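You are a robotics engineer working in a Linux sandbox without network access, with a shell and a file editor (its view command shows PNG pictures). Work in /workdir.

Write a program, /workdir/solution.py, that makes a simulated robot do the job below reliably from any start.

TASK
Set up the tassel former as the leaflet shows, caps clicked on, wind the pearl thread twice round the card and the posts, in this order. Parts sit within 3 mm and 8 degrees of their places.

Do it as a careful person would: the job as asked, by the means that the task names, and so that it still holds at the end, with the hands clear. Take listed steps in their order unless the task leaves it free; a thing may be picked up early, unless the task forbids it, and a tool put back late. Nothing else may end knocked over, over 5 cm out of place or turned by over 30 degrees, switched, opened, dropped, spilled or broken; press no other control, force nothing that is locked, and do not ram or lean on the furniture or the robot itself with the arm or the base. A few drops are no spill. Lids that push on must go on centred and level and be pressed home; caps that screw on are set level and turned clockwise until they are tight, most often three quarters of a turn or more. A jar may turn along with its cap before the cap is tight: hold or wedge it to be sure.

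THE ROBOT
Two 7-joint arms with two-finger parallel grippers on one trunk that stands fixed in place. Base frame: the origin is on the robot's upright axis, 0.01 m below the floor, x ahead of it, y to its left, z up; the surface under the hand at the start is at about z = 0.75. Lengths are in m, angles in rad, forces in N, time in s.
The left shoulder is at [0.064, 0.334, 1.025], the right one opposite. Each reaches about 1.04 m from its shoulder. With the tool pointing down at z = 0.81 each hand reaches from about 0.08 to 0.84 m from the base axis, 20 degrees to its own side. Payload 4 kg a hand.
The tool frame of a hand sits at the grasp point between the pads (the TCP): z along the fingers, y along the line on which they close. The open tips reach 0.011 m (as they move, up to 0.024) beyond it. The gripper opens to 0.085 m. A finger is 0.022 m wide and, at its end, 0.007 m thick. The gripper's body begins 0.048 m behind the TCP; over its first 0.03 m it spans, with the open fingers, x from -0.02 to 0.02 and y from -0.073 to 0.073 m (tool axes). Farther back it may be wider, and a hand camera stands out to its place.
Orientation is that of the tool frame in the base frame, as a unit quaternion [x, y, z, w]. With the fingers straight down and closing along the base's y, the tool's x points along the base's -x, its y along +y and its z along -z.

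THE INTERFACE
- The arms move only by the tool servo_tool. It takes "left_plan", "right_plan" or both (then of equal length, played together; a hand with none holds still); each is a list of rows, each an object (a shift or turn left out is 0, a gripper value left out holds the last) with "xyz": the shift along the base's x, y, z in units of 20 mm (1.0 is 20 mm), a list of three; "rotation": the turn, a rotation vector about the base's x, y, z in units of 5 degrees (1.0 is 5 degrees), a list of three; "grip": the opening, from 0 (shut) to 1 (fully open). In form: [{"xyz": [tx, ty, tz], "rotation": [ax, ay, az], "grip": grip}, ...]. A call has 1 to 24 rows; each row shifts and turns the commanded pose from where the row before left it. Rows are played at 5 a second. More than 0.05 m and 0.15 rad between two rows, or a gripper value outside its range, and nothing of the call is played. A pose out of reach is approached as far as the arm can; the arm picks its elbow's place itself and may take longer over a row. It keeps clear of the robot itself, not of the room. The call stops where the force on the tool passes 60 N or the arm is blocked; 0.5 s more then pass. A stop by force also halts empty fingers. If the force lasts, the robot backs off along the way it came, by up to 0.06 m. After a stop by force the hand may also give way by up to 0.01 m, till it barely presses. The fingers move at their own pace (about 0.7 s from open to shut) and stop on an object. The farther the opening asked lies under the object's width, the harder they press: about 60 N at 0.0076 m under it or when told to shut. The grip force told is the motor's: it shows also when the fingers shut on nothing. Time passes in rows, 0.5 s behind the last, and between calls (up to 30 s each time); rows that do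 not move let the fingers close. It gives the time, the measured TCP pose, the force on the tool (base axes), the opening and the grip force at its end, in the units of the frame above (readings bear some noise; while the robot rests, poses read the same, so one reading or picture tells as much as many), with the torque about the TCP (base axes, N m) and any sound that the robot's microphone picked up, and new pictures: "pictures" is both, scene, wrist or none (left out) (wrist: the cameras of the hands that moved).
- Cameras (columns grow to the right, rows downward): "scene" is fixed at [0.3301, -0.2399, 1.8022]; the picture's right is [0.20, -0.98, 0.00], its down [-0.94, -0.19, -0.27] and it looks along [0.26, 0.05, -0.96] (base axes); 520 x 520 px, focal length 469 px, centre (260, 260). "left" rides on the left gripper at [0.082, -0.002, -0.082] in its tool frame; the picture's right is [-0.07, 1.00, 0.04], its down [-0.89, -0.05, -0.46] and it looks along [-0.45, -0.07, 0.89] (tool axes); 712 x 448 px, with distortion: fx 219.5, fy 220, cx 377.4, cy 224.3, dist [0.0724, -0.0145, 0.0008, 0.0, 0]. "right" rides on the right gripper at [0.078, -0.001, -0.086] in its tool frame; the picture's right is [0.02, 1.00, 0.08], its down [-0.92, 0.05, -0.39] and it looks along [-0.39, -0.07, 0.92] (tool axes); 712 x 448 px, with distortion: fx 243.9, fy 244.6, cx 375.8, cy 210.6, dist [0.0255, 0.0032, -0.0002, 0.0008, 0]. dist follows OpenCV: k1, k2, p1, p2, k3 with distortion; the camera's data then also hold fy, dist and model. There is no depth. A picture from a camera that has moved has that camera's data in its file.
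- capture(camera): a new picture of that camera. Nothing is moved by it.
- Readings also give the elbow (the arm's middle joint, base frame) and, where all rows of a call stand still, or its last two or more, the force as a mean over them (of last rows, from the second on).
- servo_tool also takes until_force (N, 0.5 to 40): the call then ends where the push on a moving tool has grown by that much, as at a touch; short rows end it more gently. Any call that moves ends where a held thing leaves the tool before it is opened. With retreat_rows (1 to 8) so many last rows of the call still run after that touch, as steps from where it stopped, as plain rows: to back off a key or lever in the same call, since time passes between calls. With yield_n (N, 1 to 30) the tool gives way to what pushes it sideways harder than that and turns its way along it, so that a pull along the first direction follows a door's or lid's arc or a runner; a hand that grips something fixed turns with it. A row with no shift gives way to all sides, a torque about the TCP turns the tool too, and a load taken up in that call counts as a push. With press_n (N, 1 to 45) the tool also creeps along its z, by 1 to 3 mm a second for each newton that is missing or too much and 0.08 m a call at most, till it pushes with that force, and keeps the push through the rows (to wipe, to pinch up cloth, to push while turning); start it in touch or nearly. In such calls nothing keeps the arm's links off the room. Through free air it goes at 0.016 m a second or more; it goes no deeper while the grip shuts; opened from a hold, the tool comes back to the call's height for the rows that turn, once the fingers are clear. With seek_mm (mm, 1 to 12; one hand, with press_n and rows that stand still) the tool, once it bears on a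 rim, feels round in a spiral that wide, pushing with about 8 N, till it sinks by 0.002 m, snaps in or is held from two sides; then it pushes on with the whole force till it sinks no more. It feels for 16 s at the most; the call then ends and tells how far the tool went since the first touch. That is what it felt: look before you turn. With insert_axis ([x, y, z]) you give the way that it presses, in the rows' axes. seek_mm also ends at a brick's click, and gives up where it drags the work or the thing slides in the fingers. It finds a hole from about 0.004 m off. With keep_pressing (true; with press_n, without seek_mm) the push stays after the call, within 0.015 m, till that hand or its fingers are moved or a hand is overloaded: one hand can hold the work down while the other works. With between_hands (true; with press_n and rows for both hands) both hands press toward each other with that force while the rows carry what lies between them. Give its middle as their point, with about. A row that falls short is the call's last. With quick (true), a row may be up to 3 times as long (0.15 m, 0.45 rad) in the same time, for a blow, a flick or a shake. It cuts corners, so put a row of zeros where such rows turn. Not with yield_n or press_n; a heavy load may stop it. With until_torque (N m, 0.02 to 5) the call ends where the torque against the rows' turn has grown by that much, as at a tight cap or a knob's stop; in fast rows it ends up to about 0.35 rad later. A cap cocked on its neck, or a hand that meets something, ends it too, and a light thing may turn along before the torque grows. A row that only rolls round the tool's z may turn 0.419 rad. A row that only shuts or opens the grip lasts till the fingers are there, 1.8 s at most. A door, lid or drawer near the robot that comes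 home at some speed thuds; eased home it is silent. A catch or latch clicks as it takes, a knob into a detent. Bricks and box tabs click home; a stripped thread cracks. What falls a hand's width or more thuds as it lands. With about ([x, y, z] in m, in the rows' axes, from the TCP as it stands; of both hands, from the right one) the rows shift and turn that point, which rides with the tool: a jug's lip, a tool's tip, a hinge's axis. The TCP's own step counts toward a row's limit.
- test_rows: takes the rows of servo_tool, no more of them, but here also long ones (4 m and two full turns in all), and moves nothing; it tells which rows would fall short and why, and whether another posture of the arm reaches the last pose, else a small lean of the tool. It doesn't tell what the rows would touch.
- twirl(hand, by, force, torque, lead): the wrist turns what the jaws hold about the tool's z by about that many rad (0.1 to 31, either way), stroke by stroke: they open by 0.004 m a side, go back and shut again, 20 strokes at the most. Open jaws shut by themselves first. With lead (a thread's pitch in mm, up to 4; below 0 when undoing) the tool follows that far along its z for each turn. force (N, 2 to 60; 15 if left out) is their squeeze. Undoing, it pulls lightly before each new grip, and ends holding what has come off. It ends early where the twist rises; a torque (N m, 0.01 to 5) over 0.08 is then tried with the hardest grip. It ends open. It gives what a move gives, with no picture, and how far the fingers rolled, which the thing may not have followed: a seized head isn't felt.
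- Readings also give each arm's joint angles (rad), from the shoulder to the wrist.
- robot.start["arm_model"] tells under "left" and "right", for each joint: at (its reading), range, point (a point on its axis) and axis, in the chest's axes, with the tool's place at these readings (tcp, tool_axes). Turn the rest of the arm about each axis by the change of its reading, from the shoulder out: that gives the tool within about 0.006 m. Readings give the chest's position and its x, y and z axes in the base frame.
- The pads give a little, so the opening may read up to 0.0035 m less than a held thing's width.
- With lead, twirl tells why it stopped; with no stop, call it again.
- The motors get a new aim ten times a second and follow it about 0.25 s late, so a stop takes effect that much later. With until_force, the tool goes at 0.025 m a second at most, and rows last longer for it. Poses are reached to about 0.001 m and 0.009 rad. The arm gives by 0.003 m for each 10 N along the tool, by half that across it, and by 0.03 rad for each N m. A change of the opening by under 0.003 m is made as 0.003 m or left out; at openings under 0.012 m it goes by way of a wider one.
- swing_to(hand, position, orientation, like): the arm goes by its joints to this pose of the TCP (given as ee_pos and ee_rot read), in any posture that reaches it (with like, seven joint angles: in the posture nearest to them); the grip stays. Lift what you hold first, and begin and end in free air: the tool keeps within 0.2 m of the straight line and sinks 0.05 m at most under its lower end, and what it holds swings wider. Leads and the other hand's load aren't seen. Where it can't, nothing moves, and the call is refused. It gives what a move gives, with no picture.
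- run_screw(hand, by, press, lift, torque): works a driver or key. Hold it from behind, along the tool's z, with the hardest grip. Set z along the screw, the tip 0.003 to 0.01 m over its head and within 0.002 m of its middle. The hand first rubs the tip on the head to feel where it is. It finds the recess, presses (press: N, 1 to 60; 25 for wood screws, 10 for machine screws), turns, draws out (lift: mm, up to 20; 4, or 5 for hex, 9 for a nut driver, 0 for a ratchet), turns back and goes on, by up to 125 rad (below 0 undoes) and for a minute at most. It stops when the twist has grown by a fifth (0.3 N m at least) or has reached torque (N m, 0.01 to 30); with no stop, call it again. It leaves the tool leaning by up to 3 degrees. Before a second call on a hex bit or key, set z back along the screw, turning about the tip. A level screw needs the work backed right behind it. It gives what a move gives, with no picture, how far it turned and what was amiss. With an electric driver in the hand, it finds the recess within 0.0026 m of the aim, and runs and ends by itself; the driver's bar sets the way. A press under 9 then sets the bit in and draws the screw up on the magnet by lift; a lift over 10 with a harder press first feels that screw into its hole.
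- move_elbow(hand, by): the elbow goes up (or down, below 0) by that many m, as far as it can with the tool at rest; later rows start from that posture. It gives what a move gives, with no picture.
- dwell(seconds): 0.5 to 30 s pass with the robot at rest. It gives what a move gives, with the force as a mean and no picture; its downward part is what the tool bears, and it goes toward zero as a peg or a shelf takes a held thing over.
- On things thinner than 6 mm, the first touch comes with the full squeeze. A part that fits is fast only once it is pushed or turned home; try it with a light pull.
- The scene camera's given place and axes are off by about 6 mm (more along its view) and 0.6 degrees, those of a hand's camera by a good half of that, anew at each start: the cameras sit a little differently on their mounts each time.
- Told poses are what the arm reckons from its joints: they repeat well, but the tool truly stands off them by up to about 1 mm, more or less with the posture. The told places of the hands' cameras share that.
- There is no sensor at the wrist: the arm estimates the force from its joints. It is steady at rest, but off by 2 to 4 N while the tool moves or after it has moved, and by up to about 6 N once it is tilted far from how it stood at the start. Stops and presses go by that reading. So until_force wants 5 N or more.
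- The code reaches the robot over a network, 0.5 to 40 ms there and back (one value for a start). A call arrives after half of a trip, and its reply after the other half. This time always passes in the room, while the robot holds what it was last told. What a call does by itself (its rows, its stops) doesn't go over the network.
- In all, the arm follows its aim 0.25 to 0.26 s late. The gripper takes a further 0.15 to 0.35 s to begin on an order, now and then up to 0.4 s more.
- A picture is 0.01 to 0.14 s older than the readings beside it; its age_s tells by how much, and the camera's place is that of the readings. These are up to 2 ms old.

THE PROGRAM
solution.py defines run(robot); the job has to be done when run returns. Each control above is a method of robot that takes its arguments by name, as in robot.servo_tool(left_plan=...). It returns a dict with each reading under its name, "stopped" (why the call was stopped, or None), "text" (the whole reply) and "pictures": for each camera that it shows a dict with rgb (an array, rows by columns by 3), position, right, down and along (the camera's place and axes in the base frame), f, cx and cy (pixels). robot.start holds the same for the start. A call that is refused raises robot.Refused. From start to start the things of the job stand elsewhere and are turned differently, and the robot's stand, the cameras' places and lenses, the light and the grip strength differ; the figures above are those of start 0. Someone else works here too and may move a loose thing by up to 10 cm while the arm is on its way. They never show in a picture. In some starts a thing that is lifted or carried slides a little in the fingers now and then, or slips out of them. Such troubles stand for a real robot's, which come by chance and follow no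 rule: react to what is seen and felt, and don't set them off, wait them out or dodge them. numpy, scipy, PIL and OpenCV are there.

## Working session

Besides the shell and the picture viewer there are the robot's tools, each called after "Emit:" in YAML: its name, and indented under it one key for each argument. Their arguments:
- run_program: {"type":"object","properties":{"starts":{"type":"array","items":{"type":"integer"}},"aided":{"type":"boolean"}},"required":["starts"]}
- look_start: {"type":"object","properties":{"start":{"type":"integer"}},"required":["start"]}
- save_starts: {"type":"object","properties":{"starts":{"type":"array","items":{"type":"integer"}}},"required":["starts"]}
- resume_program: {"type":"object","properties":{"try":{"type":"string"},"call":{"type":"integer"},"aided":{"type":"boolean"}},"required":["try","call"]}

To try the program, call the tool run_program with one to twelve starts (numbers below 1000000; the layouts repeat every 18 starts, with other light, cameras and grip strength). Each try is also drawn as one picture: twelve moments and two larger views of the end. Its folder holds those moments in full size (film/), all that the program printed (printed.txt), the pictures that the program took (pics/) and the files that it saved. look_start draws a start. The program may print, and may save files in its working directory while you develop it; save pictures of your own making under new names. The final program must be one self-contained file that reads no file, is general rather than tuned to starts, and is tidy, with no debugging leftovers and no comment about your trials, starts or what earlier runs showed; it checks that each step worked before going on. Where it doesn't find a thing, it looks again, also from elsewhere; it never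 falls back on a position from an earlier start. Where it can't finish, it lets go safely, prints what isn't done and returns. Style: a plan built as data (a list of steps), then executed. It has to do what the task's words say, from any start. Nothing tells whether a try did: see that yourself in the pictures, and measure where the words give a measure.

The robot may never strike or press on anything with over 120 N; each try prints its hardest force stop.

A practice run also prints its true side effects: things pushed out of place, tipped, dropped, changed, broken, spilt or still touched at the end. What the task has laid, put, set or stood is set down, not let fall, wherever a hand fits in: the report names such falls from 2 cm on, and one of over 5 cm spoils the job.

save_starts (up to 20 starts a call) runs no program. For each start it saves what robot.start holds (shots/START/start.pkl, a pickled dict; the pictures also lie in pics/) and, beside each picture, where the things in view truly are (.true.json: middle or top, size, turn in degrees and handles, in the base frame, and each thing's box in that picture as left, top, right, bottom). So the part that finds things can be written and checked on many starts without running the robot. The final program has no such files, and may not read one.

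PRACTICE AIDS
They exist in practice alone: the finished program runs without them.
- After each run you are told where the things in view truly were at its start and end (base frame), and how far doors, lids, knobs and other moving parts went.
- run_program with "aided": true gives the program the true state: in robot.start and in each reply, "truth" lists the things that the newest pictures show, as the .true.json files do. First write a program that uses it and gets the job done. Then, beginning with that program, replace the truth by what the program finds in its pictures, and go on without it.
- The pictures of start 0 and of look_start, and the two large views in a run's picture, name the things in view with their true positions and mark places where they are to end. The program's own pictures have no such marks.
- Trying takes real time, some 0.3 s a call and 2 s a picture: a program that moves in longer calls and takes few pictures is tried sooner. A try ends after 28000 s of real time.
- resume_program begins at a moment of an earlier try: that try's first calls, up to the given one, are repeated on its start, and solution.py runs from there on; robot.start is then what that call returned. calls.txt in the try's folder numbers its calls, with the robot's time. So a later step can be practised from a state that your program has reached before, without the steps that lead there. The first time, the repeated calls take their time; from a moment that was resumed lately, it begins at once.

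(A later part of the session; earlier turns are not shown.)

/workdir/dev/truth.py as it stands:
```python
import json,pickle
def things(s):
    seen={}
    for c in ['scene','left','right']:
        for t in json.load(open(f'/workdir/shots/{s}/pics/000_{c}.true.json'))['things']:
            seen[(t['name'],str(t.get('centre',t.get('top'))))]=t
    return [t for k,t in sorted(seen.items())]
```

```bash
cd /workdir && cat src/a_geo.py src/b_view.py
```

```text
"""Set up the tassel former and wind the pearl thread twice round it.

The right hand builds, the left hand watches from the side and fetches what lies
out of the right hand's reach. Things are found by fitting models of them to the
hand cameras' pictures. Poses are 4x4 matrices; models are given in millimetres.
"""
import contextlib
import copy
import itertools
from typing import Callable, NamedTuple

import cv2
import numpy as np
from scipy import ndimage
from scipy.spatial.transform import Rotation

X, Y, Z = np.eye(3)
MM = 0.001
WORK_HEIGHT = 0.75
DEG = np.pi / 180
CORNERS = np.array(list(itertools.product((-1.0, 1.0), repeat=3)))
inv, norm = np.linalg.inv, np.linalg.norm


# ---------------------------------------------------------------- geometry

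def frame(place=(0, 0, 0), axes=np.eye(3)):
    pose = np.eye(4)
    pose[:3, :3], pose[:3, 3] = axes, place
    return pose


def turn(axis, degrees):
    return frame(axes=Rotation.from_rotvec(axis * degrees * DEG).as_matrix())


def carry(pose, points):
    """Points of a body under one pose, or under each of a stack of poses."""
    moved = np.asarray(points) @ np.swapaxes(pose[..., :3, :3], -1, -2)
    return moved + (pose[:3, 3] if pose.ndim == 2 else pose[:, None, :3, 3])


def nudged(pose, steps, axes=np.eye(3)):
    """The pose after a shift and a turn about its own origin, both along the given axes."""
    steps = np.asarray(steps, float)
    out = np.broadcast_to(pose, steps.shape[:-1] + (4, 4)).copy()
    out[..., :3, :3] = Rotation.from_rotvec(steps[..., 3:] @ axes.T).as_matrix() @ pose[..., :3, :3]
    out[..., :3, 3] += steps[..., :3] @ axes.T
    return out


def lattice(*ranges):
    return np.stack(np.meshgrid(*ranges, indexing="ij"), -1).reshape(-1, len(ranges)).astype(float)


def span(reach, step):
    count = int(round(reach / step))
    return np.arange(-count, count + 1) * step


def first(items):
    return items[0]


def unit(vectors):
    return vectors / np.maximum(norm(vectors, axis=-1, keepdims=True), 1e-12)


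def wrap(degrees, period=360):
    return (degrees + period / 2) % period - period / 2


def bearing(vector):
    return np.arctan2(vector[..., 1], vector[..., 0]) / DEG


def angle(a, b):
    return np.arccos(np.clip(unit(a) @ unit(b), -1, 1)) / DEG


def entry(origin, rays, half):
    """How far along each ray a box about the origin of coordinates begins (inf: missed)."""
    slope = 1 / np.where(np.abs(rays) < 1e-9, 1e-9, rays)
    middle, spread = -origin * slope, half * np.abs(slope)
    near, far = (middle - spread).max(-1), (middle + spread).min(-1)
    return np.where((near < far) & (far > 0), near, np.inf)


def clearance(poses, carried, boxes):
    """For each pose of a body made of the carried boxes, its gap to the nearest of the other boxes."""
    moved = np.concatenate([poses @ local for local, _ in carried])
    halves = np.repeat([half for _, half in carried], len(poses), 0)
    least = np.full(len(moved), 0.1)
    for pose, half in boxes:
        local = inv(pose) @ moved
        near = norm(np.maximum(np.abs(local[:, :3, 3]) - half, 0), axis=1) - norm(halves, axis=1) < least
        own = np.swapaxes(local[near, :3, :3], 1, 2)
        crossed = np.cross(own[:, :, None], np.eye(3)).reshape(-1, 9, 3)
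        axes = unit(np.concatenate([own, own * 0 + np.eye(3), crossed + 1e-9], 1))
        gaps = (np.abs(axes @ local[near, :3, 3:]) - np.abs(axes) @ half[:, None]
                - np.abs(axes @ local[near, :3, :3]) @ halves[near, :, None])
        least[near] = np.minimum(least[near], gaps.max((1, 2)))
    return least.reshape(len(carried), -1).min(0)


# ---------------------------------------------------------------- models

class Shape:
    """A body as solid boxes, short edge pieces and sample points on its surface."""

    def __init__(self, scale, colour=None):
        self.k, self.colour = scale * MM, colour
        self.boxes, self.hollows = [], []
        self.ends, self.faces = np.zeros((0, 2, 3)), np.zeros((0, 2, 3))
        self.smooth = np.zeros(0, bool)
        self.skin, self.area = np.zeros((0, 3)), np.zeros((0, 3))

    def edge(self, a, b, face, other, step, smooth=False):
        """An edge between two faces; a smooth one shows only on the silhouette."""
        count = max(1, int(round(norm(b - a) / step)))
        knots = np.linspace(a, b, count + 1) * self.k
        self.ends = np.r_[self.ends, np.stack([knots[:-1], knots[1:]], 1)]
        self.faces = np.r_[self.faces, [[face, other]] * count]
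        self.smooth = np.r_[self.smooth, [smooth] * count]

    def ring(self, middle, half, face, side, step):
        """A level rectangle of edges; its side faces look out (1) or in (-1), or it is flat (0)."""
        for out, along in ((X, Y), (-X, Y), (Y, X), (-Y, X)):
            mid, reach = middle + out * [*half, 0], along * [*half, 0]
            self.edge(mid - reach, mid + reach, face, out * side if side else face, step)

    def solid(self, middle, half, patch=None):
        middle, half = np.array(middle, float), np.array(half, float)
        self.boxes.append((frame(middle * self.k), half * self.k))
        for axis, sign in itertools.product(range(3), (-1, 1)) if patch else ():
            counts = np.maximum(1, np.round(2 * half / patch)).astype(int)
            ranges = [((np.arange(n) + 0.5) / n * 2 - 1) * h for n, h in zip(counts, half)]
            ranges[axis] = [sign * half[axis]]
            points = lattice(*ranges) + middle
            area = np.eye(3)[axis] * sign * 4 * half.prod() / half[axis] / len(points)
            self.skin = np.r_[self.skin, points * self.k]
            self.area = np.r_[self.area, [area] * len(points)]

    def block(self, middle, half, step, patch=None):
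        self.solid(middle, half, patch)
        middle, half = np.array(middle, float), np.array(half, float)
        for up in (Z, -Z):
            self.ring(middle + up * half, half[:2], up, 1, step)
        for a, b in itertools.product((X, -X), (Y, -Y)):
            self.edge(middle + (a + b - Z) * half, middle + (a + b + Z) * half, a, b, step)

    def turned(self, profile, sectors):
        """A body of revolution from (radius, height) pairs, bottom to top."""
        around = np.arange(sectors) * 2 * np.pi / sectors
        mesh = np.array([[[r * np.cos(t), r * np.sin(t), z] for t in around] for r, z in profile])
        beside = np.roll(mesh, -1, 1)
        area = np.cross(beside[:-1] - mesh[1:], beside[1:] - mesh[:-1]) / 2
        face = unit(area)
        for i, j in np.ndindex(face.shape[:2]):
            if i:
                self.edge(mesh[i, j], beside[i, j], face[i - 1, j], face[i, j], np.inf, True)
            if profile[i][1] != profile[i + 1][1]:
                self.edge(mesh[i, j], mesh[i + 1, j], face[i, j - 1], face[i, j], np.inf, True)
        middles = (mesh[1:] + mesh[:-1] + beside[1:] + beside[:-1]) / 4
        self.skin = np.r_[self.skin, middles.reshape(-1, 3) * self.k]
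        self.area = np.r_[self.area, area.reshape(-1, 3)]

    def hollow(self, middle, face, around):
        """A hole or groove, which looks darker than the points around it."""
        self.hollows.append((np.array([middle, *(middle + np.array(around))]) * self.k, face))

    def placed(self, pose):
        return [(pose @ local, half) for local, half in self.boxes]


SOCKET_Y = 29.8
POST_HOLDERS = ((70, -134.7), (70, -199.4))
CARD_HOLDER = (-3, -168)


def make_shapes(scale):
    """The things of the job. Each has z up and its long level axis along y when in its place."""
    shapes = {name: Shape(scale, colour) for name, colour in dict(
        board=None, stand="green", post="wood", collar="wood", card="wood", cap="red", bead="teal").items()}
    board, stand, post, collar, card, cap, bead = shapes.values()
    board.block((0, 0, -5.7), (119.5, 239.6, 4.7), 25)
    board.ring(0.4 * Z, (112.5, 232.4), Z, 0, 25)
    for x, y in POST_HOLDERS:
        board.solid((x, y, 9), (12.5, 14.5, 9))
    board.solid((*CARD_HOLDER, 9), (6.5, 29.5, 9))
    stand.solid((0, 0, 7.5), (49.3, 68.9, 7), 20)
    stand.ring(14.4 * Z, (49.9, 69.8), Z, 1, 14)
    stand.ring(0.7 * Z, (49.3, 68.9), -Z, 1, 14)
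    for y in (SOCKET_Y, -SOCKET_Y):
        stand.solid((0, y, 25.4), (12.4, 14.4, 10.4))
        stand.ring(y * Y + 35.8 * Z, (13, 15.2), Z, 1, 14)
        stand.ring(y * Y + 15.1 * Z, (12.4, 14.4), -Z, 1, 14)
    stand.smooth[:] = True
    post.block((0, 0, 0), (7, 9, 56), 14, 9)
    post.turned([(3, 56), (3, 63), (2, 65), (0, 66)], 6)
    post.solid((0, 0, 60.5), (2, 2, 4.5))
    for face, z in itertools.product((Y, -Y), (-25, 10, 48)):
        post.hollow(9 * face + z * Z, face, [4.3 * X, -4.3 * X])
    for up in (Z, -Z):
        collar.ring(6 * up, (16.6, 18.6), up, 1, 12)
        collar.ring(6 * up, (7.6, 9.6), up, -1, 12)
    for a, b in itertools.product((X, -X), (Y, -Y)):
        collar.edge(16.6 * a + 18.6 * b - 6 * Z, 16.6 * a + 18.6 * b + 6 * Z, a, b, 12)
    for sign in (-1, 1):
        collar.solid((0, sign * 14.1, 0), (16.6, 4.5, 6), 9)
        collar.solid((sign * 12.1, 0, 0), (4.5, 9.6, 6), 9)
    card.block((0, 0, 0), (1, 24, 40), 12, 12)
    cap.turned([(0, -9), (11.4, -9), (12.1, -4), (11.7, 1), (9.4, 7.5), (0, 9.2)], 16)
    cap.hollow(-9 * Z, -Z, [[7 * np.cos(t), 7 * np.sin(t), 0] for t in range(6)])
    cap.solid((0, 0, 0), (10.5, 10.5, 9))
    bead.turned([(0, -7.5), (5, -7.5), (8.6, -3), (8.6, 3), (5, 7.5), (0, 7.5)], 12)
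    bead.solid((0, 0, 0), (7.5, 7.5, 7.5))
    return shapes


def tip_reach(gap):
    """How far the fingertips stand beyond the TCP at this opening."""
    return np.sqrt(0.0575 ** 2 - (gap / 2 - 0.0055) ** 2) - 0.0332


def leaflet_shape():
    """The leaflet with its dark panel, from the middle of its lower edge; x runs up the sheet."""
    leaflet = Shape(1, "green")
    leaflet.solid((163, 0, -8), (163, 210, 8))
    leaflet.solid((64.5, -130.5, 0), (48.5, 70.5, 0.1), 14)
    leaflet.ring(np.array([64.5, -130.5, 0]), (48.5, 70.5), Z, 0, 20)
    return leaflet


def pad_shape():
    """The clean edges of a finger pad, from the middle of its inner face's tip."""
    pad = Shape(1)
    for a, b, step in (((-7, 0.2, 0.9), (7, 0.2, 0.9), 4), ((-11, 0.2, -5), (-11, 0.2, -25), 4),
                       ((10, 1.2, -1.2), (10, 5.7, -1.2), 1.5)):
        pad.edge(np.array(a), np.array(b), X, -X, step)
    return pad


def gripper_boxes(gap, camera):
    """The gripper at this opening, with its camera and wrist, as boxes in the tool frame."""
    tip, boxes = tip_reach(gap), []
    for side in (-1, 1):
        def link(a, b, width, thickness):
            a, b = np.array([0, side * a[0], a[1]]), np.array([0, side * b[0], b[1]])
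            along = unit(b - a)
            axes = np.c_[X, np.cross(along, X), along]
            boxes.append((frame((a + b) / 2, axes), np.array([width, thickness, norm(b - a) / 2])))
        y = gap / 2
        link((y + 0.00375, tip), (y + 0.00375, tip - 0.0375), 0.011, 0.00375)
        link((y + 0.006, tip - 0.008), (y + 0.011, tip - 0.04), 0.008, 0.005)
        link((y + 0.003, tip - 0.042), (y + 0.032, tip - 0.052), 0.0135, 0.009)
        link((y + 0.007, tip - 0.042), (0.0127, -0.078), 0.0195, 0.007)
        link((y + 0.0255, tip - 0.051), (0.055 + 0.3 * y, -0.085), 0.0135, 0.007)
    boxes.append((frame([0, 0, -0.063]), np.array([0.02, 0.02, 0.015])))
    boxes.append((frame([0, 0, -0.112]), np.array([0.038, 0.045, 0.039])))
    boxes.append((frame([0, 0, -0.24]), np.array([0.047, 0.047, 0.09])))
    boxes.append((frame(camera - [0, 0, 0.015]), np.array([0.025, 0.035, 0.025])))
    return boxes


# ---------------------------------------------------------------- pictures

# From log RGB to brightness, red over green and green over blue.
TONE = np.array([[1 / 3, 1, 0], [1 / 3, -1, 1], [1 / 3, 0, -1]], np.float32)
CONTRAST = np.array([1, 2, 2], np.float32)
BLACK = 6.0


def sample(image, pixels, method=cv2.INTER_LINEAR):
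    """The image's values at an array of (column, row) positions."""
    flat = pixels.reshape(-1, 2).astype(np.float32)
    grid = np.resize(flat, (len(flat) // 512 + 1, 512, 2))
    values = cv2.remap(image, grid, None, method, borderMode=cv2.BORDER_REPLICATE)
    return values.reshape((-1,) + image.shape[2:])[:len(flat)].reshape(pixels.shape[:-1] + image.shape[2:])


class Camera:
    """A camera's lens, and what has been learned of its mounting error and its colours."""

    WIDEST = 1.7

    def __init__(self, picture):
        self.focal = np.array([picture["f"], picture.get("fy", picture["f"])], float)
        self.centre = np.array([picture["cx"], picture["cy"]], float)
        self.dist = np.array(picture.get("dist", np.zeros(5)), float)
        self.size = np.array(picture["rgb"].shape[1::-1])
        self.mount = np.eye(4)
        tone = (np.log(picture["rgb"] + BLACK) @ TONE).reshape(-1, 3)
        low, high = np.percentile(tone[:, 0], [55, 80])
        self.white = np.median(tone[(tone[:, 0] >= low) & (tone[:, 0] <= high)], 0)
        self.felt = (0.4, -0.15)
        seen = (lattice(range(self.size[1]), range(self.size[0]))[:, ::-1] - self.centre) / self.focal
        ideal = seen.copy()
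        for _ in range(12):
            ideal = np.clip(ideal + 0.7 * (seen - self.bend(ideal)), -2.5, 2.5)
        self.rays = np.c_[ideal, np.ones(len(ideal))].reshape(self.size[1], self.size[0], 3).astype(np.float32)

    def bend(self, ideal):
        k1, k2, p1, p2, k3 = self.dist
        x, y = ideal[..., 0], ideal[..., 1]
        r = np.minimum(x * x + y * y, self.WIDEST ** 2)
        grow = 1 + r * (k1 + r * (k2 + r * k3)) + 2 * (p1 * y + p2 * x)
        return np.stack([x * grow + p2 * r, y * grow + p1 * r], -1)

    def project(self, points):
        """Pixels of points in the camera's frame, and whether they lie in the picture."""
        ideal = np.clip(points[..., :2] / np.maximum(points[..., 2:], 0.005), -4, 4)
        pixels = self.bend(ideal) * self.focal + self.centre
        inside = ((pixels > 3) & (pixels < self.size - 4)).all(-1)
        return pixels, inside & (points[..., 2] > 0.02) & (norm(ideal, axis=-1) < self.WIDEST)


class View:
    """One picture, with the robot's parts that may show in it."""

    def __init__(self, camera, picture, robot_boxes=(), tool=None, gap=None):
        self.camera, self.robot_boxes, self.tool, self.gap = camera, list(robot_boxes), tool, gap
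        axes = np.array([picture["right"], picture["down"], picture["along"]], float).T
        self.told = frame(picture["position"], Rotation.from_matrix(axes).as_matrix())
        self.rgb = cv2.GaussianBlur(picture["rgb"].astype(np.float32), (0, 0), 0.6) + BLACK
        self.tone = np.log(self.rgb) @ TONE
        self.depth, self.match = self.cover([]), np.zeros(self.rgb.shape[:2], np.float32)

    @property
    def pose(self):
        return self.told @ self.camera.mount

    def cover(self, boxes, margin=0.0004):
        """The depth of the nearest of these boxes at every second pixel (inf where there is none)."""
        rays = self.camera.rays[::2, ::2]
        depth = np.full(rays.shape[:2], np.inf, np.float32)
        for pose, half in boxes:
            local = inv(self.pose) @ pose
            corners = carry(local, CORNERS * (half + margin))
            origin = -local[:3, 3] @ local[:3, :3]
            if corners[:, 2].max() < 0.02 or (np.abs(origin) < half + margin).all():
                continue
            pixels = self.camera.project(corners)[0] / 2
            slack = 3 + 0.1 * np.ptp(pixels) if corners[:, 2].min() > 0.02 else 1000
            (u0, v0), (u1, v1) = np.maximum([pixels.min(0) - slack, pixels.max(0) + slack], 0).astype(int)
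            window = depth[v0:v1, u0:u1]
            window[:] = np.minimum(window, entry(origin, rays[v0:v1, u0:u1] @ local[:3, :3], half + margin))
        return depth

    def likeness(self, colour):
        """How much each pixel looks like the colour, from -1 to 1."""
        bright, red, warm = np.moveaxis(self.tone - self.camera.white, -1, 0)
        felt_red, felt_warm = self.camera.felt
        tests = {
            "felt": lambda: [(-bright - 0.55) / 0.15, (np.abs(red) - 0.08) / 0.05],
            "wood": lambda: [(warm - felt_warm - 0.17) / 0.09, (red + 0.3 * warm - 0.13) / 0.06,
                             (felt_red + 0.4 - red) / 0.1],
            "red": lambda: [(red - felt_red - 0.33) / 0.15],
            "green": lambda: [(-red - 0.12) / 0.08],
            "teal": lambda: [(-red - warm - 0.45) / 0.12, (-red - 0.2) / 0.1],
        }[colour]()
        return np.clip(np.min(tests, 0), -1, 1).astype(np.float32)

    def expect(self, colour, blockers=(), lookalikes=()):
        """Get ready to look for a thing of this colour among other things that are known."""
        self.depth = self.cover(self.robot_boxes + list(blockers))
        if colour:
            self.match = self.likeness(colour)
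            taken = np.isfinite(self.cover(lookalikes, 0.0015)).repeat(2, 0).repeat(2, 1)
            self.match[taken[:self.match.shape[0], :self.match.shape[1]] & (self.match > 0)] = 0

    def sight(self, points):
        """Pixels of points in the camera's frame, and whether they can be seen."""
        pixels, inside = self.camera.project(points)
        return pixels, inside & (points[..., 2] < sample(self.depth, pixels / 2, cv2.INTER_NEAREST) + 0.003)

    def read(self, image, points):
        """An image's values at points in the room, and whether the points can be seen."""
        pixels, seen = self.sight(carry(inv(self.pose), points))
        return sample(image, pixels), seen

    def ground(self, pixels, height):
        """Where the pixels' rays meet a level plane."""
        rays = sample(self.camera.rays, np.asarray(pixels)) @ self.pose[:3, :3].T
        return self.pose[:3, 3] + rays * (height - self.pose[2, 3]) / np.minimum(rays[..., 2:], -1e-3)


def unhidden(shape, eyes, points):
    """Which of a shape's points its own boxes leave in sight, for each place of the eye."""
    free = np.ones((len(eyes), len(points)), bool)
    for local, half in shape.boxes if len(shape.boxes) > 2 else ():
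        free &= entry((eyes - local[:3, 3])[:, None], points - eyes[:, None], half - 0.0002) > 1
    return free


def outline(view, shape, poses):
    """The shape's edge pieces in the picture, for a stack of poses in the camera's frame.

    Gives their ends in pixels, their normals, and their lengths as seen (0 where hidden).
    """
    eyes, middles = inv(poses)[:, :3, 3], shape.ends.mean(1)
    facing = (np.einsum("nsk,sfk->nsf", eyes[:, None] - middles, shape.faces) > 0).sum(-1)
    points = carry(poses, shape.ends.reshape(-1, 3)).reshape(len(poses), -1, 2, 3)
    pixels, seen = view.sight(points)
    seen = seen.all(-1) & np.where(shape.smooth, facing == 1, facing > 0) & unhidden(shape, eyes, middles)
    along = pixels[:, :, 1] - pixels[:, :, 0]
    length = norm(along, axis=-1) * seen * np.where(facing == 1, 1, 0.5)
    return pixels, unit(along)[..., ::-1] * [1, -1], length


def find_edges(view, shape, pose, reach):
    """Match the shape's edge pieces to the colour edges within some pixels of them."""
    pixels, normals, length = (part[0] for part in outline(view, shape, pose[None]))
    use = length > 0.8
    pixels, normals, length = pixels[use], normals[use], length[use]
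    offsets = span(reach + 1.5, 0.5)
    along = pixels[:, :1] + np.linspace(0.12, 0.88, 7)[:, None] * (pixels[:, 1:] - pixels[:, :1])
    profile = sample(view.rgb, along[:, None] + offsets[:, None, None] * normals[:, None, None]).mean(2)
    change, level = profile[:, 2:] - profile[:, :-2], profile[:, 1:-1]
    slope = norm(change / level.mean(1, keepdims=True) @ TONE * CONTRAST, axis=-1)
    strength = norm(change / level @ TONE * CONTRAST, axis=-1)[:, 1:-1]
    before, at, after = slope[:, :-2], slope[:, 1:-1], slope[:, 2:]
    peak = (at > before) & (at >= after)
    where = offsets[2:-2] + 0.25 * (after - before) / np.maximum(2 * at - before - after, 1e-6) * peak
    merit = peak * strength / (strength + 0.25) * np.exp(-0.5 * (where / (0.8 * reach)) ** 2)
    best = np.arange(len(merit)), merit.argmax(1)
    weight = peak[best] * strength[best] ** 2 / (strength[best] ** 2 + 0.1 ** 2) * np.minimum(length / 8, 1)
    points = shape.ends.mean(1)[use]
    target = (view.camera.project(carry(pose, points))[0] * normals).sum(1) + where[best]
    return points, normals, target, weight


def settle(layout, spread, reaches=(4, 3, 2, 1.5)):
    """Adjust unknowns until the models' edges lie on those in the pictures.

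    layout(unknowns) lists (view, shape, pose in the camera's frame); spread is how far
    each unknown may be expected to lie from 0.
    """
    spread = np.array(spread, float)
    x = np.zeros(len(spread))
    for reach in reaches:
        matches = [find_edges(*sighting, reach) for sighting in layout(x * spread)]
        trust = np.concatenate([match[3] for match in matches])

        def misses(trial):
            return np.concatenate([
                (view.camera.project(carry(pose, points))[0] * normals).sum(1) - target
                for (view, _, pose), (points, normals, target, _) in zip(layout(trial * spread), matches)])

        miss = misses(x)
        slopes = np.stack([(misses(x + 0.01 * e) - miss) / 0.01 for e in np.eye(len(x))], 1)
        step = np.zeros(len(x))
        for _ in range(6):
            weight = trust / (1 + ((miss + slopes @ step) / (0.35 * reach)) ** 2) / 0.5 ** 2
            step = -np.linalg.solve(slopes.T * weight @ slopes + np.eye(len(x)), slopes.T * weight @ miss + x)
        x += step
    return x * spread


def support(views, shape, poses):
    """How well the pictures bear out each pose of the shape: about 1 when fully, 0 or less when not."""
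    total, weights = np.zeros(len(poses)), np.full(len(poses), 0.2)
    for view in views:
        local = inv(view.pose) @ poses
        if not view.camera.project(local[:, :3, 3])[1].any():
            continue
        eyes = inv(local)[:, :3, 3]
        area = np.maximum(np.einsum("nsk,sk->ns", unit(eyes[:, None] - shape.skin), shape.area), 0)
        area *= unhidden(shape, eyes, shape.skin + 0.0005 * unit(shape.area))
        pixels, seen = view.sight(carry(local, shape.skin))
        share = area * seen / area.sum(1, keepdims=True)
        shown = share.sum(1)
        evidence = 0.35 * (share * sample(view.match, pixels)).sum(1)
        pixels, normals, length = outline(view, shape, local)
        use = length > 0
        along = pixels[use][:, :1] + np.array([[0.2], [0.5], [0.8]]) * np.diff(pixels[use], axis=1)
        across = normals[use][:, None]
        step = norm((sample(view.tone, along + across) - sample(view.tone, along - across)).mean(1) * CONTRAST, axis=1)
        border = (sample(view.match, along + 2 * across) - sample(view.match, along - 2 * across)).mean(1)
        merit = np.zeros(length.shape)
        merit[use] = step / (step + 0.3) + 0.3 * np.abs(border) - 0.35
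        evidence += shown * (merit * length).sum(1) / (length.sum(1) + 1)
        for points, face in shape.hollows:
            pixels, seen = view.sight(carry(local, points))
            bright = sample(view.tone, pixels)[..., 0]
            facing = np.clip(unit(eyes - points[0]) @ face / 0.2 - 1, 0, 1) * seen.all(1)
            darkness = np.clip(bright[:, 1:].min(1) - bright[:, 0] - 0.1, -0.15, 0.3)
            evidence += facing * darkness / np.sqrt(len(shape.hollows))
        sharpness = min(1.0, view.camera.focal[0] * MM / norm(eyes, axis=1).mean() / 1.5)
        worth = sharpness * np.sqrt(np.minimum(4 * area.sum(1) / norm(shape.area, axis=1).sum(), 1))
        total += worth * evidence
        weights += worth * np.sqrt(shown)
    return total / weights


def climb(views, shape, poses, spread, axes=np.eye(3)):
    """Search round the best of the poses, ever more narrowly, for what the pictures bear out best."""
    chance = np.random.default_rng(0)
    steps = np.zeros((len(poses), 6))
    for width, keep in ((1, 10), (0.7, 8), (0.4, 5), (0.2, 3), (0, 1)):
        merit = support(views, shape, nudged(poses, steps, axes)) - 0.003 * ((steps / spread) ** 2).sum(1)
        best = np.argsort(-merit)[:keep]
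        parents = np.resize(best, 150)
        poses, steps = poses[parents], steps[parents]
        steps[len(best):] += chance.normal(size=(150 - len(best), 6)) * spread * width
    return nudged(poses[0], steps[0], axes)


def refine(views, shape, pose, spread, axes=np.eye(3), reaches=(3, 2, 1.5)):
    def layout(steps):
        return [(view, shape, inv(view.pose) @ nudged(pose, steps, axes)) for view in views]
    return nudged(pose, settle(layout, spread, reaches), axes)


def find_rectangle(view, middle, reach, half, yaws, scales, cell):
    """The level rectangle near middle that best covers the colour looked for: (merit, pose, scale)."""
    ticks, best = span(reach + max(half), cell), (-np.inf, None, None)
    plane = lattice(ticks, ticks, [0])
    for yaw in yaws:
        base = frame(middle) @ turn(Z, yaw)
        match, seen = view.read(view.match, carry(base, plane))
        plan = (match * seen).reshape(len(ticks), -1)
        for scale in scales:
            size = 2 * np.round(np.array(half) * scale / cell - 0.5).astype(int) + 1
            inner = ndimage.uniform_filter(plan, size) * size.prod()
            band = ndimage.uniform_filter(plan, size + 8) * (size + 8).prod() - inner
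            merit = (inner / size.prod() - band / ((size + 8).prod() - size.prod())).ravel() / 2
            merit[np.abs(plane).max(1) > reach] = -1
            if merit.max() > best[0]:
                best = merit.max(), base @ frame(plane[merit.argmax()]), scale
    return best
```

```bash
cd /workdir && cat src/c_bench.py dev/mock.py dev/devtail.py dev/build.py
```

```text
# ---------------------------------------------------------------- what is on the table

def spread(x, y, z, about_x, about_y, about_z):
    return np.array([x * MM, y * MM, z * MM, about_x * DEG, about_y * DEG, about_z * DEG])


# The ways in which each kind of part can lie, each with the turn after which it looks the same.
POSTURES = {
    "post": [(np.eye(4), 180), (turn(Y, 90), 360), (turn(X, 90), 360)],
    "collar": [(np.eye(4), 180), (turn(Y, 90), 180), (turn(X, 90), 180)],
    "card": [(np.eye(4), 180), (turn(Y, 90), 180)],
    "cap": [(np.eye(4), 1), (turn(Y, 90), 360), (turn(Y, 125), 360), (turn(Y, 155), 360), (turn(Y, 180), 1)],
    "bead": [(turn(Y, 90), 180)],
}
FOUND, SURE = 0.35, 0.6


class Part:
    def __init__(self, kind, shape, pose, merit=0):
        self.kind, self.shape, self.pose, self.merit = kind, shape, pose, merit
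        self.seat, self.misses = None, 0

    @property
    def place(self):
        return self.pose[:3, 3]

    @property
    def boxes(self):
        return self.shape.placed(self.pose)


class Bench:
    """The board, the stand and the parts, as far as they have been seen."""

    def __init__(self, board, stand, scale):
        self.board, self.stand, self.parts, self.leaflet = board, stand, [], []
        self.resize(scale)

    def resize(self, scale):
        self.scale, self.k, self.shapes = scale, scale * MM, make_shapes(scale)

    @classmethod
    def discover(cls, view):
        """A first idea of the board and the stand from one picture, or None."""
        view.expect("felt")
        middle = view.ground(view.camera.centre, WORK_HEIGHT)
        merit, board, scale = find_rectangle(view, middle, 0.35, (0.116, 0.236), span(30, 1.5),
                                             np.arange(0.87, 1.1, 0.02), 0.004)
        if merit < 0.65:
            return None
        view.expect("green")
        merit, stand, _ = find_rectangle(view, board[:3, 3] + 0.012 * Z, 0.12, (0.05, 0.07), span(88, 2),
                                         [scale], 0.002)
        return cls(board, frame(-0.012 * Z) @ stand, scale) if merit > 0.55 else None

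    def calibrate(self, views, finger_views, known):
        """Learn the camera's mounting error and colours; unless they are known, also board and stand."""
        camera, pad = views[0].camera, pad_shape()
        doubt = np.r_[spread(4, 4, 4, 0.4, 0.4, 0.4),
                      np.array([0.01, 0.01, 0.015, 0.03, 0.01, 0.01, 0.03, 0.04]) * (1e-3 if known else 1)]

        def state(x):
            return (nudged(camera.mount, x[:6]), nudged(self.board, [*x[6:9], 0, 0, x[9]]),
                    nudged(self.stand, [*x[10:12], x[8], 0, 0, x[12]]))

        def layout(x):
            mount, board, stand = state(x)
            size = np.diag([1 + x[13]] * 3 + [1])
            things = [(view, self.shapes[name], pose @ size) for view in views
                      for name, pose in (("board", board), ("stand", stand))]
            things += [(view, pad, view.tool @ np.diag([1, side, 1, 1]) @ frame([0, view.gap / 2, tip_reach(view.gap)]))
                       for view in with_fingers for side in (-1, 1)]
            return [(view, shape, inv(view.told @ mount) @ pose) for view, shape, pose in things]

        for with_fingers, reaches in (([], (20, 14, 10, 7)), ([], (7, 5, 3, 2)), (finger_views, (8, 5, 3, 2, 1.5))):
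            for view in views:
                view.expect(None)
            x = settle(layout, doubt, reaches)
            camera.mount, self.board, self.stand = state(x)
            self.resize(self.scale * (1 + x[13]))

        def tone_at(points):
            tones = [view.read(view.tone, carry(self.board, points * self.k)) for view in views]
            return np.median(np.concatenate([tone[seen] for tone, seen in tones]), 0)

        camera.white = tone_at(np.r_[lattice([-150, -180], span(250, 25), [-10]),
                                     lattice(span(100, 25), [-290, -265, 265], [-10])])
        camera.felt = (tone_at(lattice(span(100, 20), [-100, 110, 140, 170, 200], [0])) - camera.white)[1:]

    @property
    def table(self):
        return self.board[2, 3] - 10 * self.k

    def on_board(self, middle, half):
        return self.board @ frame(np.array(middle) * self.k), np.array(half) * self.k

    def holders(self):
        return self.shapes["board"].placed(self.board)[1:]

    def find_leaflet(self, views):
        shape = leaflet_shape()
        for view in views:
            view.expect(shape.colour)
        poses = np.array([self.board @ frame([x, y, -10 * self.k]) @ turn(Z, yaw) @ turn(Y, -55)
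                          for x, y, yaw in lattice(np.arange(0.11, 0.26, 0.007), span(0.12, 0.01), span(8, 4))])
        doubt = spread(5, 5, 0.5, 0.2, 0.2, 2)
        pose = climb(views, shape, poses, doubt)
        self.leaflet = shape.placed(refine(views, shape, pose, doubt))[:1]
        return support(views, shape, pose[None])[0]

    def solids(self, but=None):
        """Everything that stands on the table or on the board, as boxes."""
        parts = [box for part in self.parts if part is not but for box in part.boxes]
        return parts + self.holders() + self.shapes["stand"].placed(self.stand) + self.leaflet

    def obstacles(self, but=None):
        """The solids, and the part of the table right of the work, where other things lie."""
        return self.solids(but) + [self.on_board((0, -700, 70), (400, 270, 90))]

    def ground(self):
        return [self.on_board((0, 0, -30), (900, 1200, 20)), self.on_board((0, 0, -5), (120, 240, 5))]

    def put_stand(self, pose):
        """Take the stand, with what is mounted on it, to be at this pose."""
        for part in self.parts:
            if part.seat is not None:
                part.pose = pose @ inv(self.stand) @ part.pose
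        self.stand = pose

    def free_spots(self, part):
        """Level places with room around them, on the board and in front of it."""
        spots = carry(self.board, np.r_[lattice([-175, -215], span(200, 40), [-10]),
                                        lattice(span(60, 30), [140, 170], [0])] * self.k)
        spots = spots[spots[:, 1] < 0.08]
        if part.kind == "bead":
            middle = self.stand[:3, 3]
            spots = spots[np.argsort(-unit(spots - middle) @ (part.place - middle))[:8]]
        room = clearance(np.array([frame(spot) for spot in spots]), [(np.eye(4), 0.02 * Z)], self.obstacles(part))
        return spots[room >= min(0.07, room.max())]

    def floor(self, points):
        """The height of the table, the board, a holder or the stand under each point."""
        height = np.full(points.shape[:-1], self.table)
        for pose, half in self.ground()[1:] + self.holders() + self.shapes["stand"].placed(self.stand):
            over = (np.abs((points - pose[:3, 3]) @ pose[:3, :2]) < half[:2]).all(-1)
            height[over] = pose[2, 3] + half[2]
        return height

    def rested(self, shape, poses):
        """The poses lowered onto what is under them, and tipped where the shape would tip."""
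        spots = carry(poses, shape.skin)
        arms = spots - poses[:, None, :3, 3]
        slopes = np.r_[[[0, 0]], [[s * np.cos(t), s * np.sin(t)] for s in (0.1, 0.2, 0.3, 0.42)
                                  for t in np.arange(12) * np.pi / 6]]
        needed = (self.floor(spots) - arms[..., 2])[..., None] - arms[..., :2] @ slopes.T
        heights = needed.max(1)
        best = (heights + 0.002 * norm(slopes, axis=1)).argmin(1)
        out = poses.copy()
        tips = Rotation.from_rotvec(np.c_[slopes[best, 1], -slopes[best, 0], 0 * best]).as_matrix()
        out[:, :3, :3], out[:, 2, 3] = tips @ poses[:, :3, :3], heights[np.arange(len(best)), best]
        return out

    def prepare(self, views, kind, but=None):
        """Make the pictures ready for a search for this kind of part."""
        colour = self.shapes[kind].colour
        alike = [box for part in self.parts if part is not but and part.shape.colour == colour for box in part.boxes]
        if colour == "wood":
            alike += self.holders() + self.shapes["stand"].placed(self.stand)[1:]
            alike += [self.on_board((side * 116, 0, -5), (3.7, 240, 5)) for side in (-1, 1)]
            alike += [self.on_board((0, side * 236, -5), (120, 3.7, 5)) for side in (-1, 1)]
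        for view in views:
            view.expect(colour, self.solids(but), alike)

    def spots(self, views, shape, posture, middle, reach):
        """Places near middle where the pictures agree on the colour at the height of such a part."""
        cell = 0.003
        ticks = span(reach, cell)
        plane = lattice(ticks, ticks, [0]) + middle * [1, 1, 0]
        plane[:, 2] = np.minimum(self.floor(plane), self.board[2, 3] + 15 * self.k)
        size = np.ptp(carry(posture, shape.skin), axis=0)
        layers = []
        for level in (0.45, 0.8) if size[2] > 0.06 else (0.75,):
            readings = [view.read(view.match, plane + level * size[2] * Z) for view in views]
            count = sum(seen for _, seen in readings)
            layers.append((sum(match * seen for match, seen in readings) - 0.2) / (count + 0.5))
        plan = np.clip(np.min(layers, 0) + 0.3, 0, 1).reshape(len(ticks), -1) ** 2
        wide = ndimage.grey_opening(ndimage.grey_closing(plan, 4), int((min(size[:2]) + 0.03) / cell))
        plan = np.maximum(plan - ndimage.grey_dilation(wide, 7), 0)
        blobs = ndimage.gaussian_filter(plan, max(size[:2].mean() / 3, 0.006) / cell)
        peaks = np.flatnonzero((blobs == ndimage.maximum_filter(blobs, 9)) & (blobs > 0.008))
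        return plane[peaks[np.argsort(-blobs.ravel()[peaks])]]

    def guesses(self, shape, place, posture, reach, step):
        """Poses in which the shape could rest near this place, and how far off each may be."""
        lie, period = posture
        size, ticks = np.ptp(carry(lie, shape.skin), axis=0), span(reach, step)
        poses = np.array([frame(place + shift) @ turn(Z, yaw) @ lie for shift in lattice(ticks, ticks, [0])
                          for yaw in np.arange(0, period, 30 if size[:2].max() < 0.03 else 12)])
        if size[2] > 0.06:
            poses[:, 2, 3] = min(self.floor(place[None])[0], self.board[2, 3]) - shape.skin[:, 2].min()
            return poses, spread(2, 2, 0.7, 1.5, 1.5, 8)
        uneven = np.ptp(self.floor(carry(poses, shape.skin))) > 0
        tipping = (0.2 if uneven else 0.06) / size.max()
        return self.rested(shape, poses), spread(2, 2, 1, tipping, tipping, 6)

    def fit(self, views, shape, place, postures):
        """How well the pictures bear out the shape near this place, and its best pose."""
        results = []
        for posture in postures:
            poses, doubt = self.guesses(shape, place, posture, 0.007, 0.0035)
            pose = refine(views, shape, climb(views, shape, poses, doubt), doubt / 2)
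            if posture[1] > 1:
                turned = nudged(pose, np.arange(0, posture[1], 15)[:, None] * spread(0, 0, 0, 0, 0, 1))
                pose = refine(views, shape, climb(views, shape, turned, doubt / 3), doubt / 2)
            results.append((support(views, shape, pose[None])[0], pose))
        self.last = [round(r[0], 2) for r in results]  #DEV
        return max(results, key=lambda result: result[0] + 0.1 * (result[1][2, 2] > 0.9))

    def search(self, views, kind, middle, reach, postures):
        """The part of this kind near middle that is not known yet and shows best, or None."""
        self.prepare(views, kind)
        shape = self.shapes[kind]
        rough = []
        for posture in postures:
            for spot in self.spots(views, shape, posture[0], middle, reach)[:12]:
                poses = self.guesses(shape, spot, posture, 0.004, 0.004)[0]
                merit = support(views, shape, poses)
                rough.append((merit.max(), poses[merit.argmax(), :3, 3], posture))
        rough.sort(key=first, reverse=True)
        results = [self.fit(views, shape, place, [posture]) for merit, place, posture in rough[:3]
                   if merit > rough[0][0] - 0.2]
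        merit, pose = max(results, key=first, default=(0, None))
        self.last = [round(r[0], 2) for r in results] + [round(r[0], 2) for r in rough]  #DEV
        return Part(kind, shape, pose, merit) if merit > FOUND else None
# kinematics-only rehearsal on the true layouts
from off import *
import off,kin
from truth import things
G=vars(off)
class Mock:
    class Refused(Exception): pass
    def __init__(s,start):
        s.start=pickle.load(open(f'/workdir/shots/{start}/start.pkl','rb')); s.q={h:np.array(s.start[h+'_joint angles']) for h in('left','right')}; s.gap=dict(left=.085,right=.085)
        s.n=s.elbows=0; s.low=9; s.rows=0; s.near=9; s.bad=[]
    def out(s,**k):
        s.n+=1; r=dict(stopped=None,pictures={},**k)
        for h,q in s.q.items():
            p,R,P,A=kin.fk(h,q); r.update({h+'_ee_pos':p,h+'_ee_rot':Rotation.from_matrix(R).as_quat(),h+'_elbow':P[3],h+'_joint angles':q,h+'_finger_gap':s.gap[h],h+'_ft_force':np.zeros(3)})
        return r
    def line(s,h):
        p,R,P,A=kin.fk(h,s.q[h]); return np.r_[np.linspace(P[3],P[5],8),np.linspace(P[5],p-.06*R[:,2],8)]
    def swing_to(s,hand,position,orientation,like):
        s.q[hand],e=kin.ik(hand,position,Rotation.from_quat(orientation).as_matrix(),55,like); return s.out()
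    def move_elbow(s,hand,by):
        s.elbows+=1; q=s.q[hand]; p,R,P,A=kin.fk(hand,q); z=P[3,2]+by; sw=kin.swivel(hand,q)
        for i in range(60):
            _,_,P,A=kin.fk(hand,q)
            if abs(P[3,2]-z)<.002: break
            t,Q,P,A=kin.fk(hand,q); J=np.r_[np.cross(A,t-P).T,A.T]; N=np.linalg.svd(J)[2][-1]; dz=np.cross(A[:3],P[3]-P[:3])[:,2]@N[:3]
            q=q+N*np.clip((z-P[3,2])/dz,-.08,.08); q=s.track(hand,q,p,R)
        s.q[hand]=q; return s.out()
    def track(s,h,q,p,R):
        for _ in range(2):
            t,Q,P,A=kin.fk(h,q); J=np.r_[np.cross(A,t-P).T,A.T]; e=np.r_[p-t,Rotation.from_matrix(R@Q.T).as_rotvec()]
            q=q+J.T@np.linalg.solve(J@J.T+1e-5*np.eye(6),e)
        s.low=min(s.low,P[3,2]); return q
    def servo_tool(s,left_plan=None,right_plan=None,until_force=None):
        h='left' if left_plan else 'right'; rows=left_plan or right_plan; q=s.q[h]; p,R,_,_=kin.fk(h,q); s.rows+=len(rows)
        if until_force==40: return s.out(heard='snap')
        for r in rows:
            if 'grip' in r:
                if 'xyz' in r or r['grip']*.085>s.gap[h]: s.gap[h]=r['grip']*.085
                elif r['grip']>0: s.gap[h]=r['grip']*.085+.004
                elif s.gap[h]<.017: s.gap[h]=.002
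            if 'xyz' not in r: continue
            p=p+np.array(r['xyz'])*.02; R=Rotation.from_rotvec(np.radians(np.array(r['rotation'])*5)).as_matrix()@R
            assert norm(r['xyz'])<2.5 and norm(r['rotation'])*5*DEG<.15
            q=s.q[h]=s.track(h,q,p,R)
        s.near=min(s.near,norm(s.line('left')[:,None]-s.line('right'),axis=-1).min())
        if (np.abs(q)>[3.05,2.19,3.05,2.53,3.05,2.04,3.05]).any() or q[5]<0.1 or q[3]<0.1: s.bad.append((s.n,h,q))
        return s.out()
def rehearse(s,change=None,verbose=False):
    d={'truth':things(s)+things((s+18)%36)}
    S=tpose(true(d,'stand')[0],True); tb=true(d,'board')[0]; B=tpose(tb); B[2,3]=S[2,3]; b=Bench(B,S,tb['size'][0]/.48)
    t=true(d,'leaf'); b.leaflet=leaflet_shape().placed((tpose(t[0],True)@frame([-0.0965,0,0]) if t else B@frame([0.16,0,-0.01]))@turn(Y,-55))[:1]; b.last=[]
    for k,n in (('post','grooved'),('collar','collar'),('card','lamin'),('cap','cap'),('bead','bead')):
        for t in true(d,n) or [dict(centre=[.85,.38,S[2,3]],yaw=0,tilt=90)]*(k=='bead'):
            same=[p for p in b.parts if p.kind==k]
            if any(norm(p.place[:2]-t['centre'][:2])<.02 for p in same) or len(same)>=2-(k in('card','bead')): continue
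            b.parts.append(Part(k,b.shapes[k],b.rested(b.shapes[k],(tpose(t)@turn(Y,t['tilt']*(k in ROUND)))[None])[0] if k in('collar','cap','bead') else tpose(t)@frame(-Z*.0043*(k=='post'))))
    if change: change(b)
    G.update(support=lambda v,s,p:np.ones(len(p)),refine=lambda v,s,p,*a:p,climb=lambda v,s,p,*a:p[0],note=(lambda *a:print(*a) if a[0] in(' plan','==','watch') else 0) if verbose else note)
    nop=lambda *a,**k:None
    Bench.discover=classmethod(lambda c,v:b); Bench.calibrate=Bench.find_leaflet=Bench.prepare=Bench.search=Job.register=Job.measure_hold=nop
    allp=list(b.parts); Bench.fit=lambda self,v,sh,place,post:(1,min(allp,key=lambda p:norm(p.place-place)).pose)
    Bench.along_thread=lambda self,v,p:p; Bench.strands=lambda *a:np.ones(9)*2
    def look(a):
        if verbose==2: print('  look',a.name,carry(a.pose,a.eye)-b.stand[:3,3],a.angles(a.pose),a.read('joint angles'))
        return 1
    Arm.look=look
    m=Mock(s); t0=time.time(); run(m); print(s,'calls',m.n,'elbows',m.elbows,'rows',m.rows,'low elbow %.2f near %.2f'%(m.low,m.near),m.bad[:2],round(time.time()-t0),flush=True)
if __name__=='__main__':
    for s in sys.argv[1:]: rehearse(int(s),verbose=int(os.environ.get('V',0)))


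# ---- development only ----
import pickle as _pk, time as _time, traceback as _tb, builtins as _bi
_S = dict(n=0, truth={}, clock=0, f=None, rec=[], ims=[], t0=_time.time())
_NAMES = dict(post='grooved post', collar='post collar', card='laminate former card', cap='red post cap', bead='teal end bead', reel='reel holder', stand='winding stand', board='maroon winding board')
def _fmt(a):
    if isinstance(a, (float, np.floating)): return '%.2f' % a if abs(a) < 2 else '%.1f' % a
    if isinstance(a, (list, tuple, np.ndarray)): return '[' + ' '.join(map(_fmt, a)) + ']'
    return str(a)
def note(*a):
    if _S['f'] is None: _S['f'] = open('log.txt', 'w')
    _S['f'].write('#%d ' % _S['n'] + ' '.join(map(_fmt, a)) + '\n'); _S['f'].flush()
def print(*a):
    note('!!', *a); _bi.print(*a)
def versus(kind, pose):
    ts = _S['truth'].get(_NAMES[kind])
    if not ts: return '-'
    n, ts = ts
    p = pose[:3, 3] + (kind == 'post') * 0.0043 * pose[:3, 2]
    t = min(ts, key=lambda t: norm(p - t['centre'])); c = np.array(t['centre'])
    if kind in ('stand', 'reel'): c[2] = t['foot_top_z'][0]
    return '<%.1f %.1f %.1f y%.0f t%.0f/%d%s>' % (*(p - c) * 1000, wrap(bearing(pose[:3, 1]) - t['yaw'], 180) * (kind not in ('cap', 'bead', 'reel')), angle(pose[:3, 2], Z), t['tilt'], '' if n == _S['n'] else ' old')
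def show(tag, views, shape, pose, N=200, lift=0):
    for v in views:
        im = (255 * (np.clip(v.rgb - BLACK, 0, 255) / 255.) ** 0.7).astype(np.uint8)
        c = carry(inv(v.pose), pose[:3, 3] + lift * Z); r = max(0.03, 1.25 * np.abs(shape.skin).max()) * v.camera.focal[0] / max(c[2], 0.02); k = N / 2 / r; o = v.camera.project(c)[0] - r
        im = cv2.warpAffine(im, np.array([[k, 0, -o[0] * k], [0, k, -o[1] * k]]), (N, N), flags=cv2.INTER_CUBIC)
        px, n, l = outline(v, shape, (inv(v.pose) @ pose)[None])
        for (a, b), w in zip((px[0] - o) * k, l[0]):
            if w > 0 and not lift: cv2.line(im, tuple(((a * .75 + b * .25) * 16).astype(int)), tuple(((a * .25 + b * .75) * 16).astype(int)), (0, 255, 255), 1, cv2.LINE_AA, 4)
        cv2.putText(im, '%d %s' % (_S['n'], tag), (2, 12), 0, 0.42, (255, 255, 0)); _S['ims'].append((_S['n'], tag, im))
class _Rec:
    def __init__(s, robot):
        s.r = robot; s.Refused = robot.Refused; s.start = s.keep('start', {}, robot.start)
    def keep(s, name, kw, r):
        r = dict(r); d = {}
        for t in r.get('truth') or []:
            if 'centre' in t and 'tilt' in t: d.setdefault(t['name'], []).append(t)
        if r.get('pictures'): _S['truth'].update({k: (_S['n'], v) for k, v in d.items()})
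        q = dict(r); q['pictures'] = {c: {k: v for k, v in p.items() if k != 'rgb'} for c, p in (r.get('pictures') or {}).items()}
        _S['rec'].append((name, kw, q)); r.pop('truth', None); _S['clock'] = r.get('clock', _S['clock'])
        if r.get('heard') or (r.get('stopped') and 'until_force' not in kw): note('   heard/stop', r.get('heard'), str(r.get('stopped'))[:60])
        return r
    def __getattr__(s, name):
        def f(**kw):
            _S['n'] += 1
            return s.keep(name, kw, getattr(s.r, name)(**kw))
        return f
_run, _init, _look = run, Job.__init__, Arm.look
def _init2(job, robot):
    _init(job, robot); _S['job'] = job; _S['stash'] = []
def _look2(arm):
    v = _look(arm); v.n, v.name = _S['n'], arm.name; return v
Job.__init__, Arm.look = _init2, _look2
def stash(tag, views=(), part=None, **more):
    job = _S['job']; b = job.bench
    if b is None: return
    ix = lambda p: b.parts.index(p) if p in b.parts else None
    _S['stash'].append(copy.deepcopy(dict(n=_S['n'], tag=tag, more=more, part=ix(part), truth=_S['truth'],
        bench={k: v for k, v in vars(b).items() if k not in ('shapes', 'parts')}, parts=[{k: v for k, v in vars(p).items() if k != 'shape'} for p in b.parts],
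        job={k: v for k, v in vars(job).items() if k not in ('arms', 'left', 'right', 'bench')},
        views=[dict(n=v.n, name=v.name, told=v.told, robot_boxes=v.robot_boxes, tool=v.tool, gap=v.gap) for v in views],
        arms={a.name: dict(part=ix(a.part), hold=a.hold, width=a.width, cam={k: getattr(a.camera, k) for k in ('mount', 'white', 'felt')}) for a in job.arms})))
def run(robot):
    try: _run(_Rec(robot))
    except Exception: print(_tb.format_exc()[-700:])
    finally:
        note('END clock', _S['clock'], 'cpu', _time.process_time(), 'wall', _time.time() - _S['t0'])
        _pk.dump(_S['rec'], open('rec.pkl', 'wb')); _pk.dump(_S['ims'], open('ims.pkl', 'wb')); _pk.dump(_S['stash'], open('stash.pkl', 'wb'))
import sys,glob
s=''.join(open(f).read() for f in sorted(glob.glob('/workdir/src/[a-z]_*.py')))
if 'final' in sys.argv: s=''.join(l for l in s.splitlines(True) if '#DEV' not in l)
else:
    s+=open('/workdir/dev/devtail.py').read()
    for f in sys.argv[1:]: s+=open(f).read()
compile(s,'solution','exec'); open('/workdir/solution.py','w').write(s)
```

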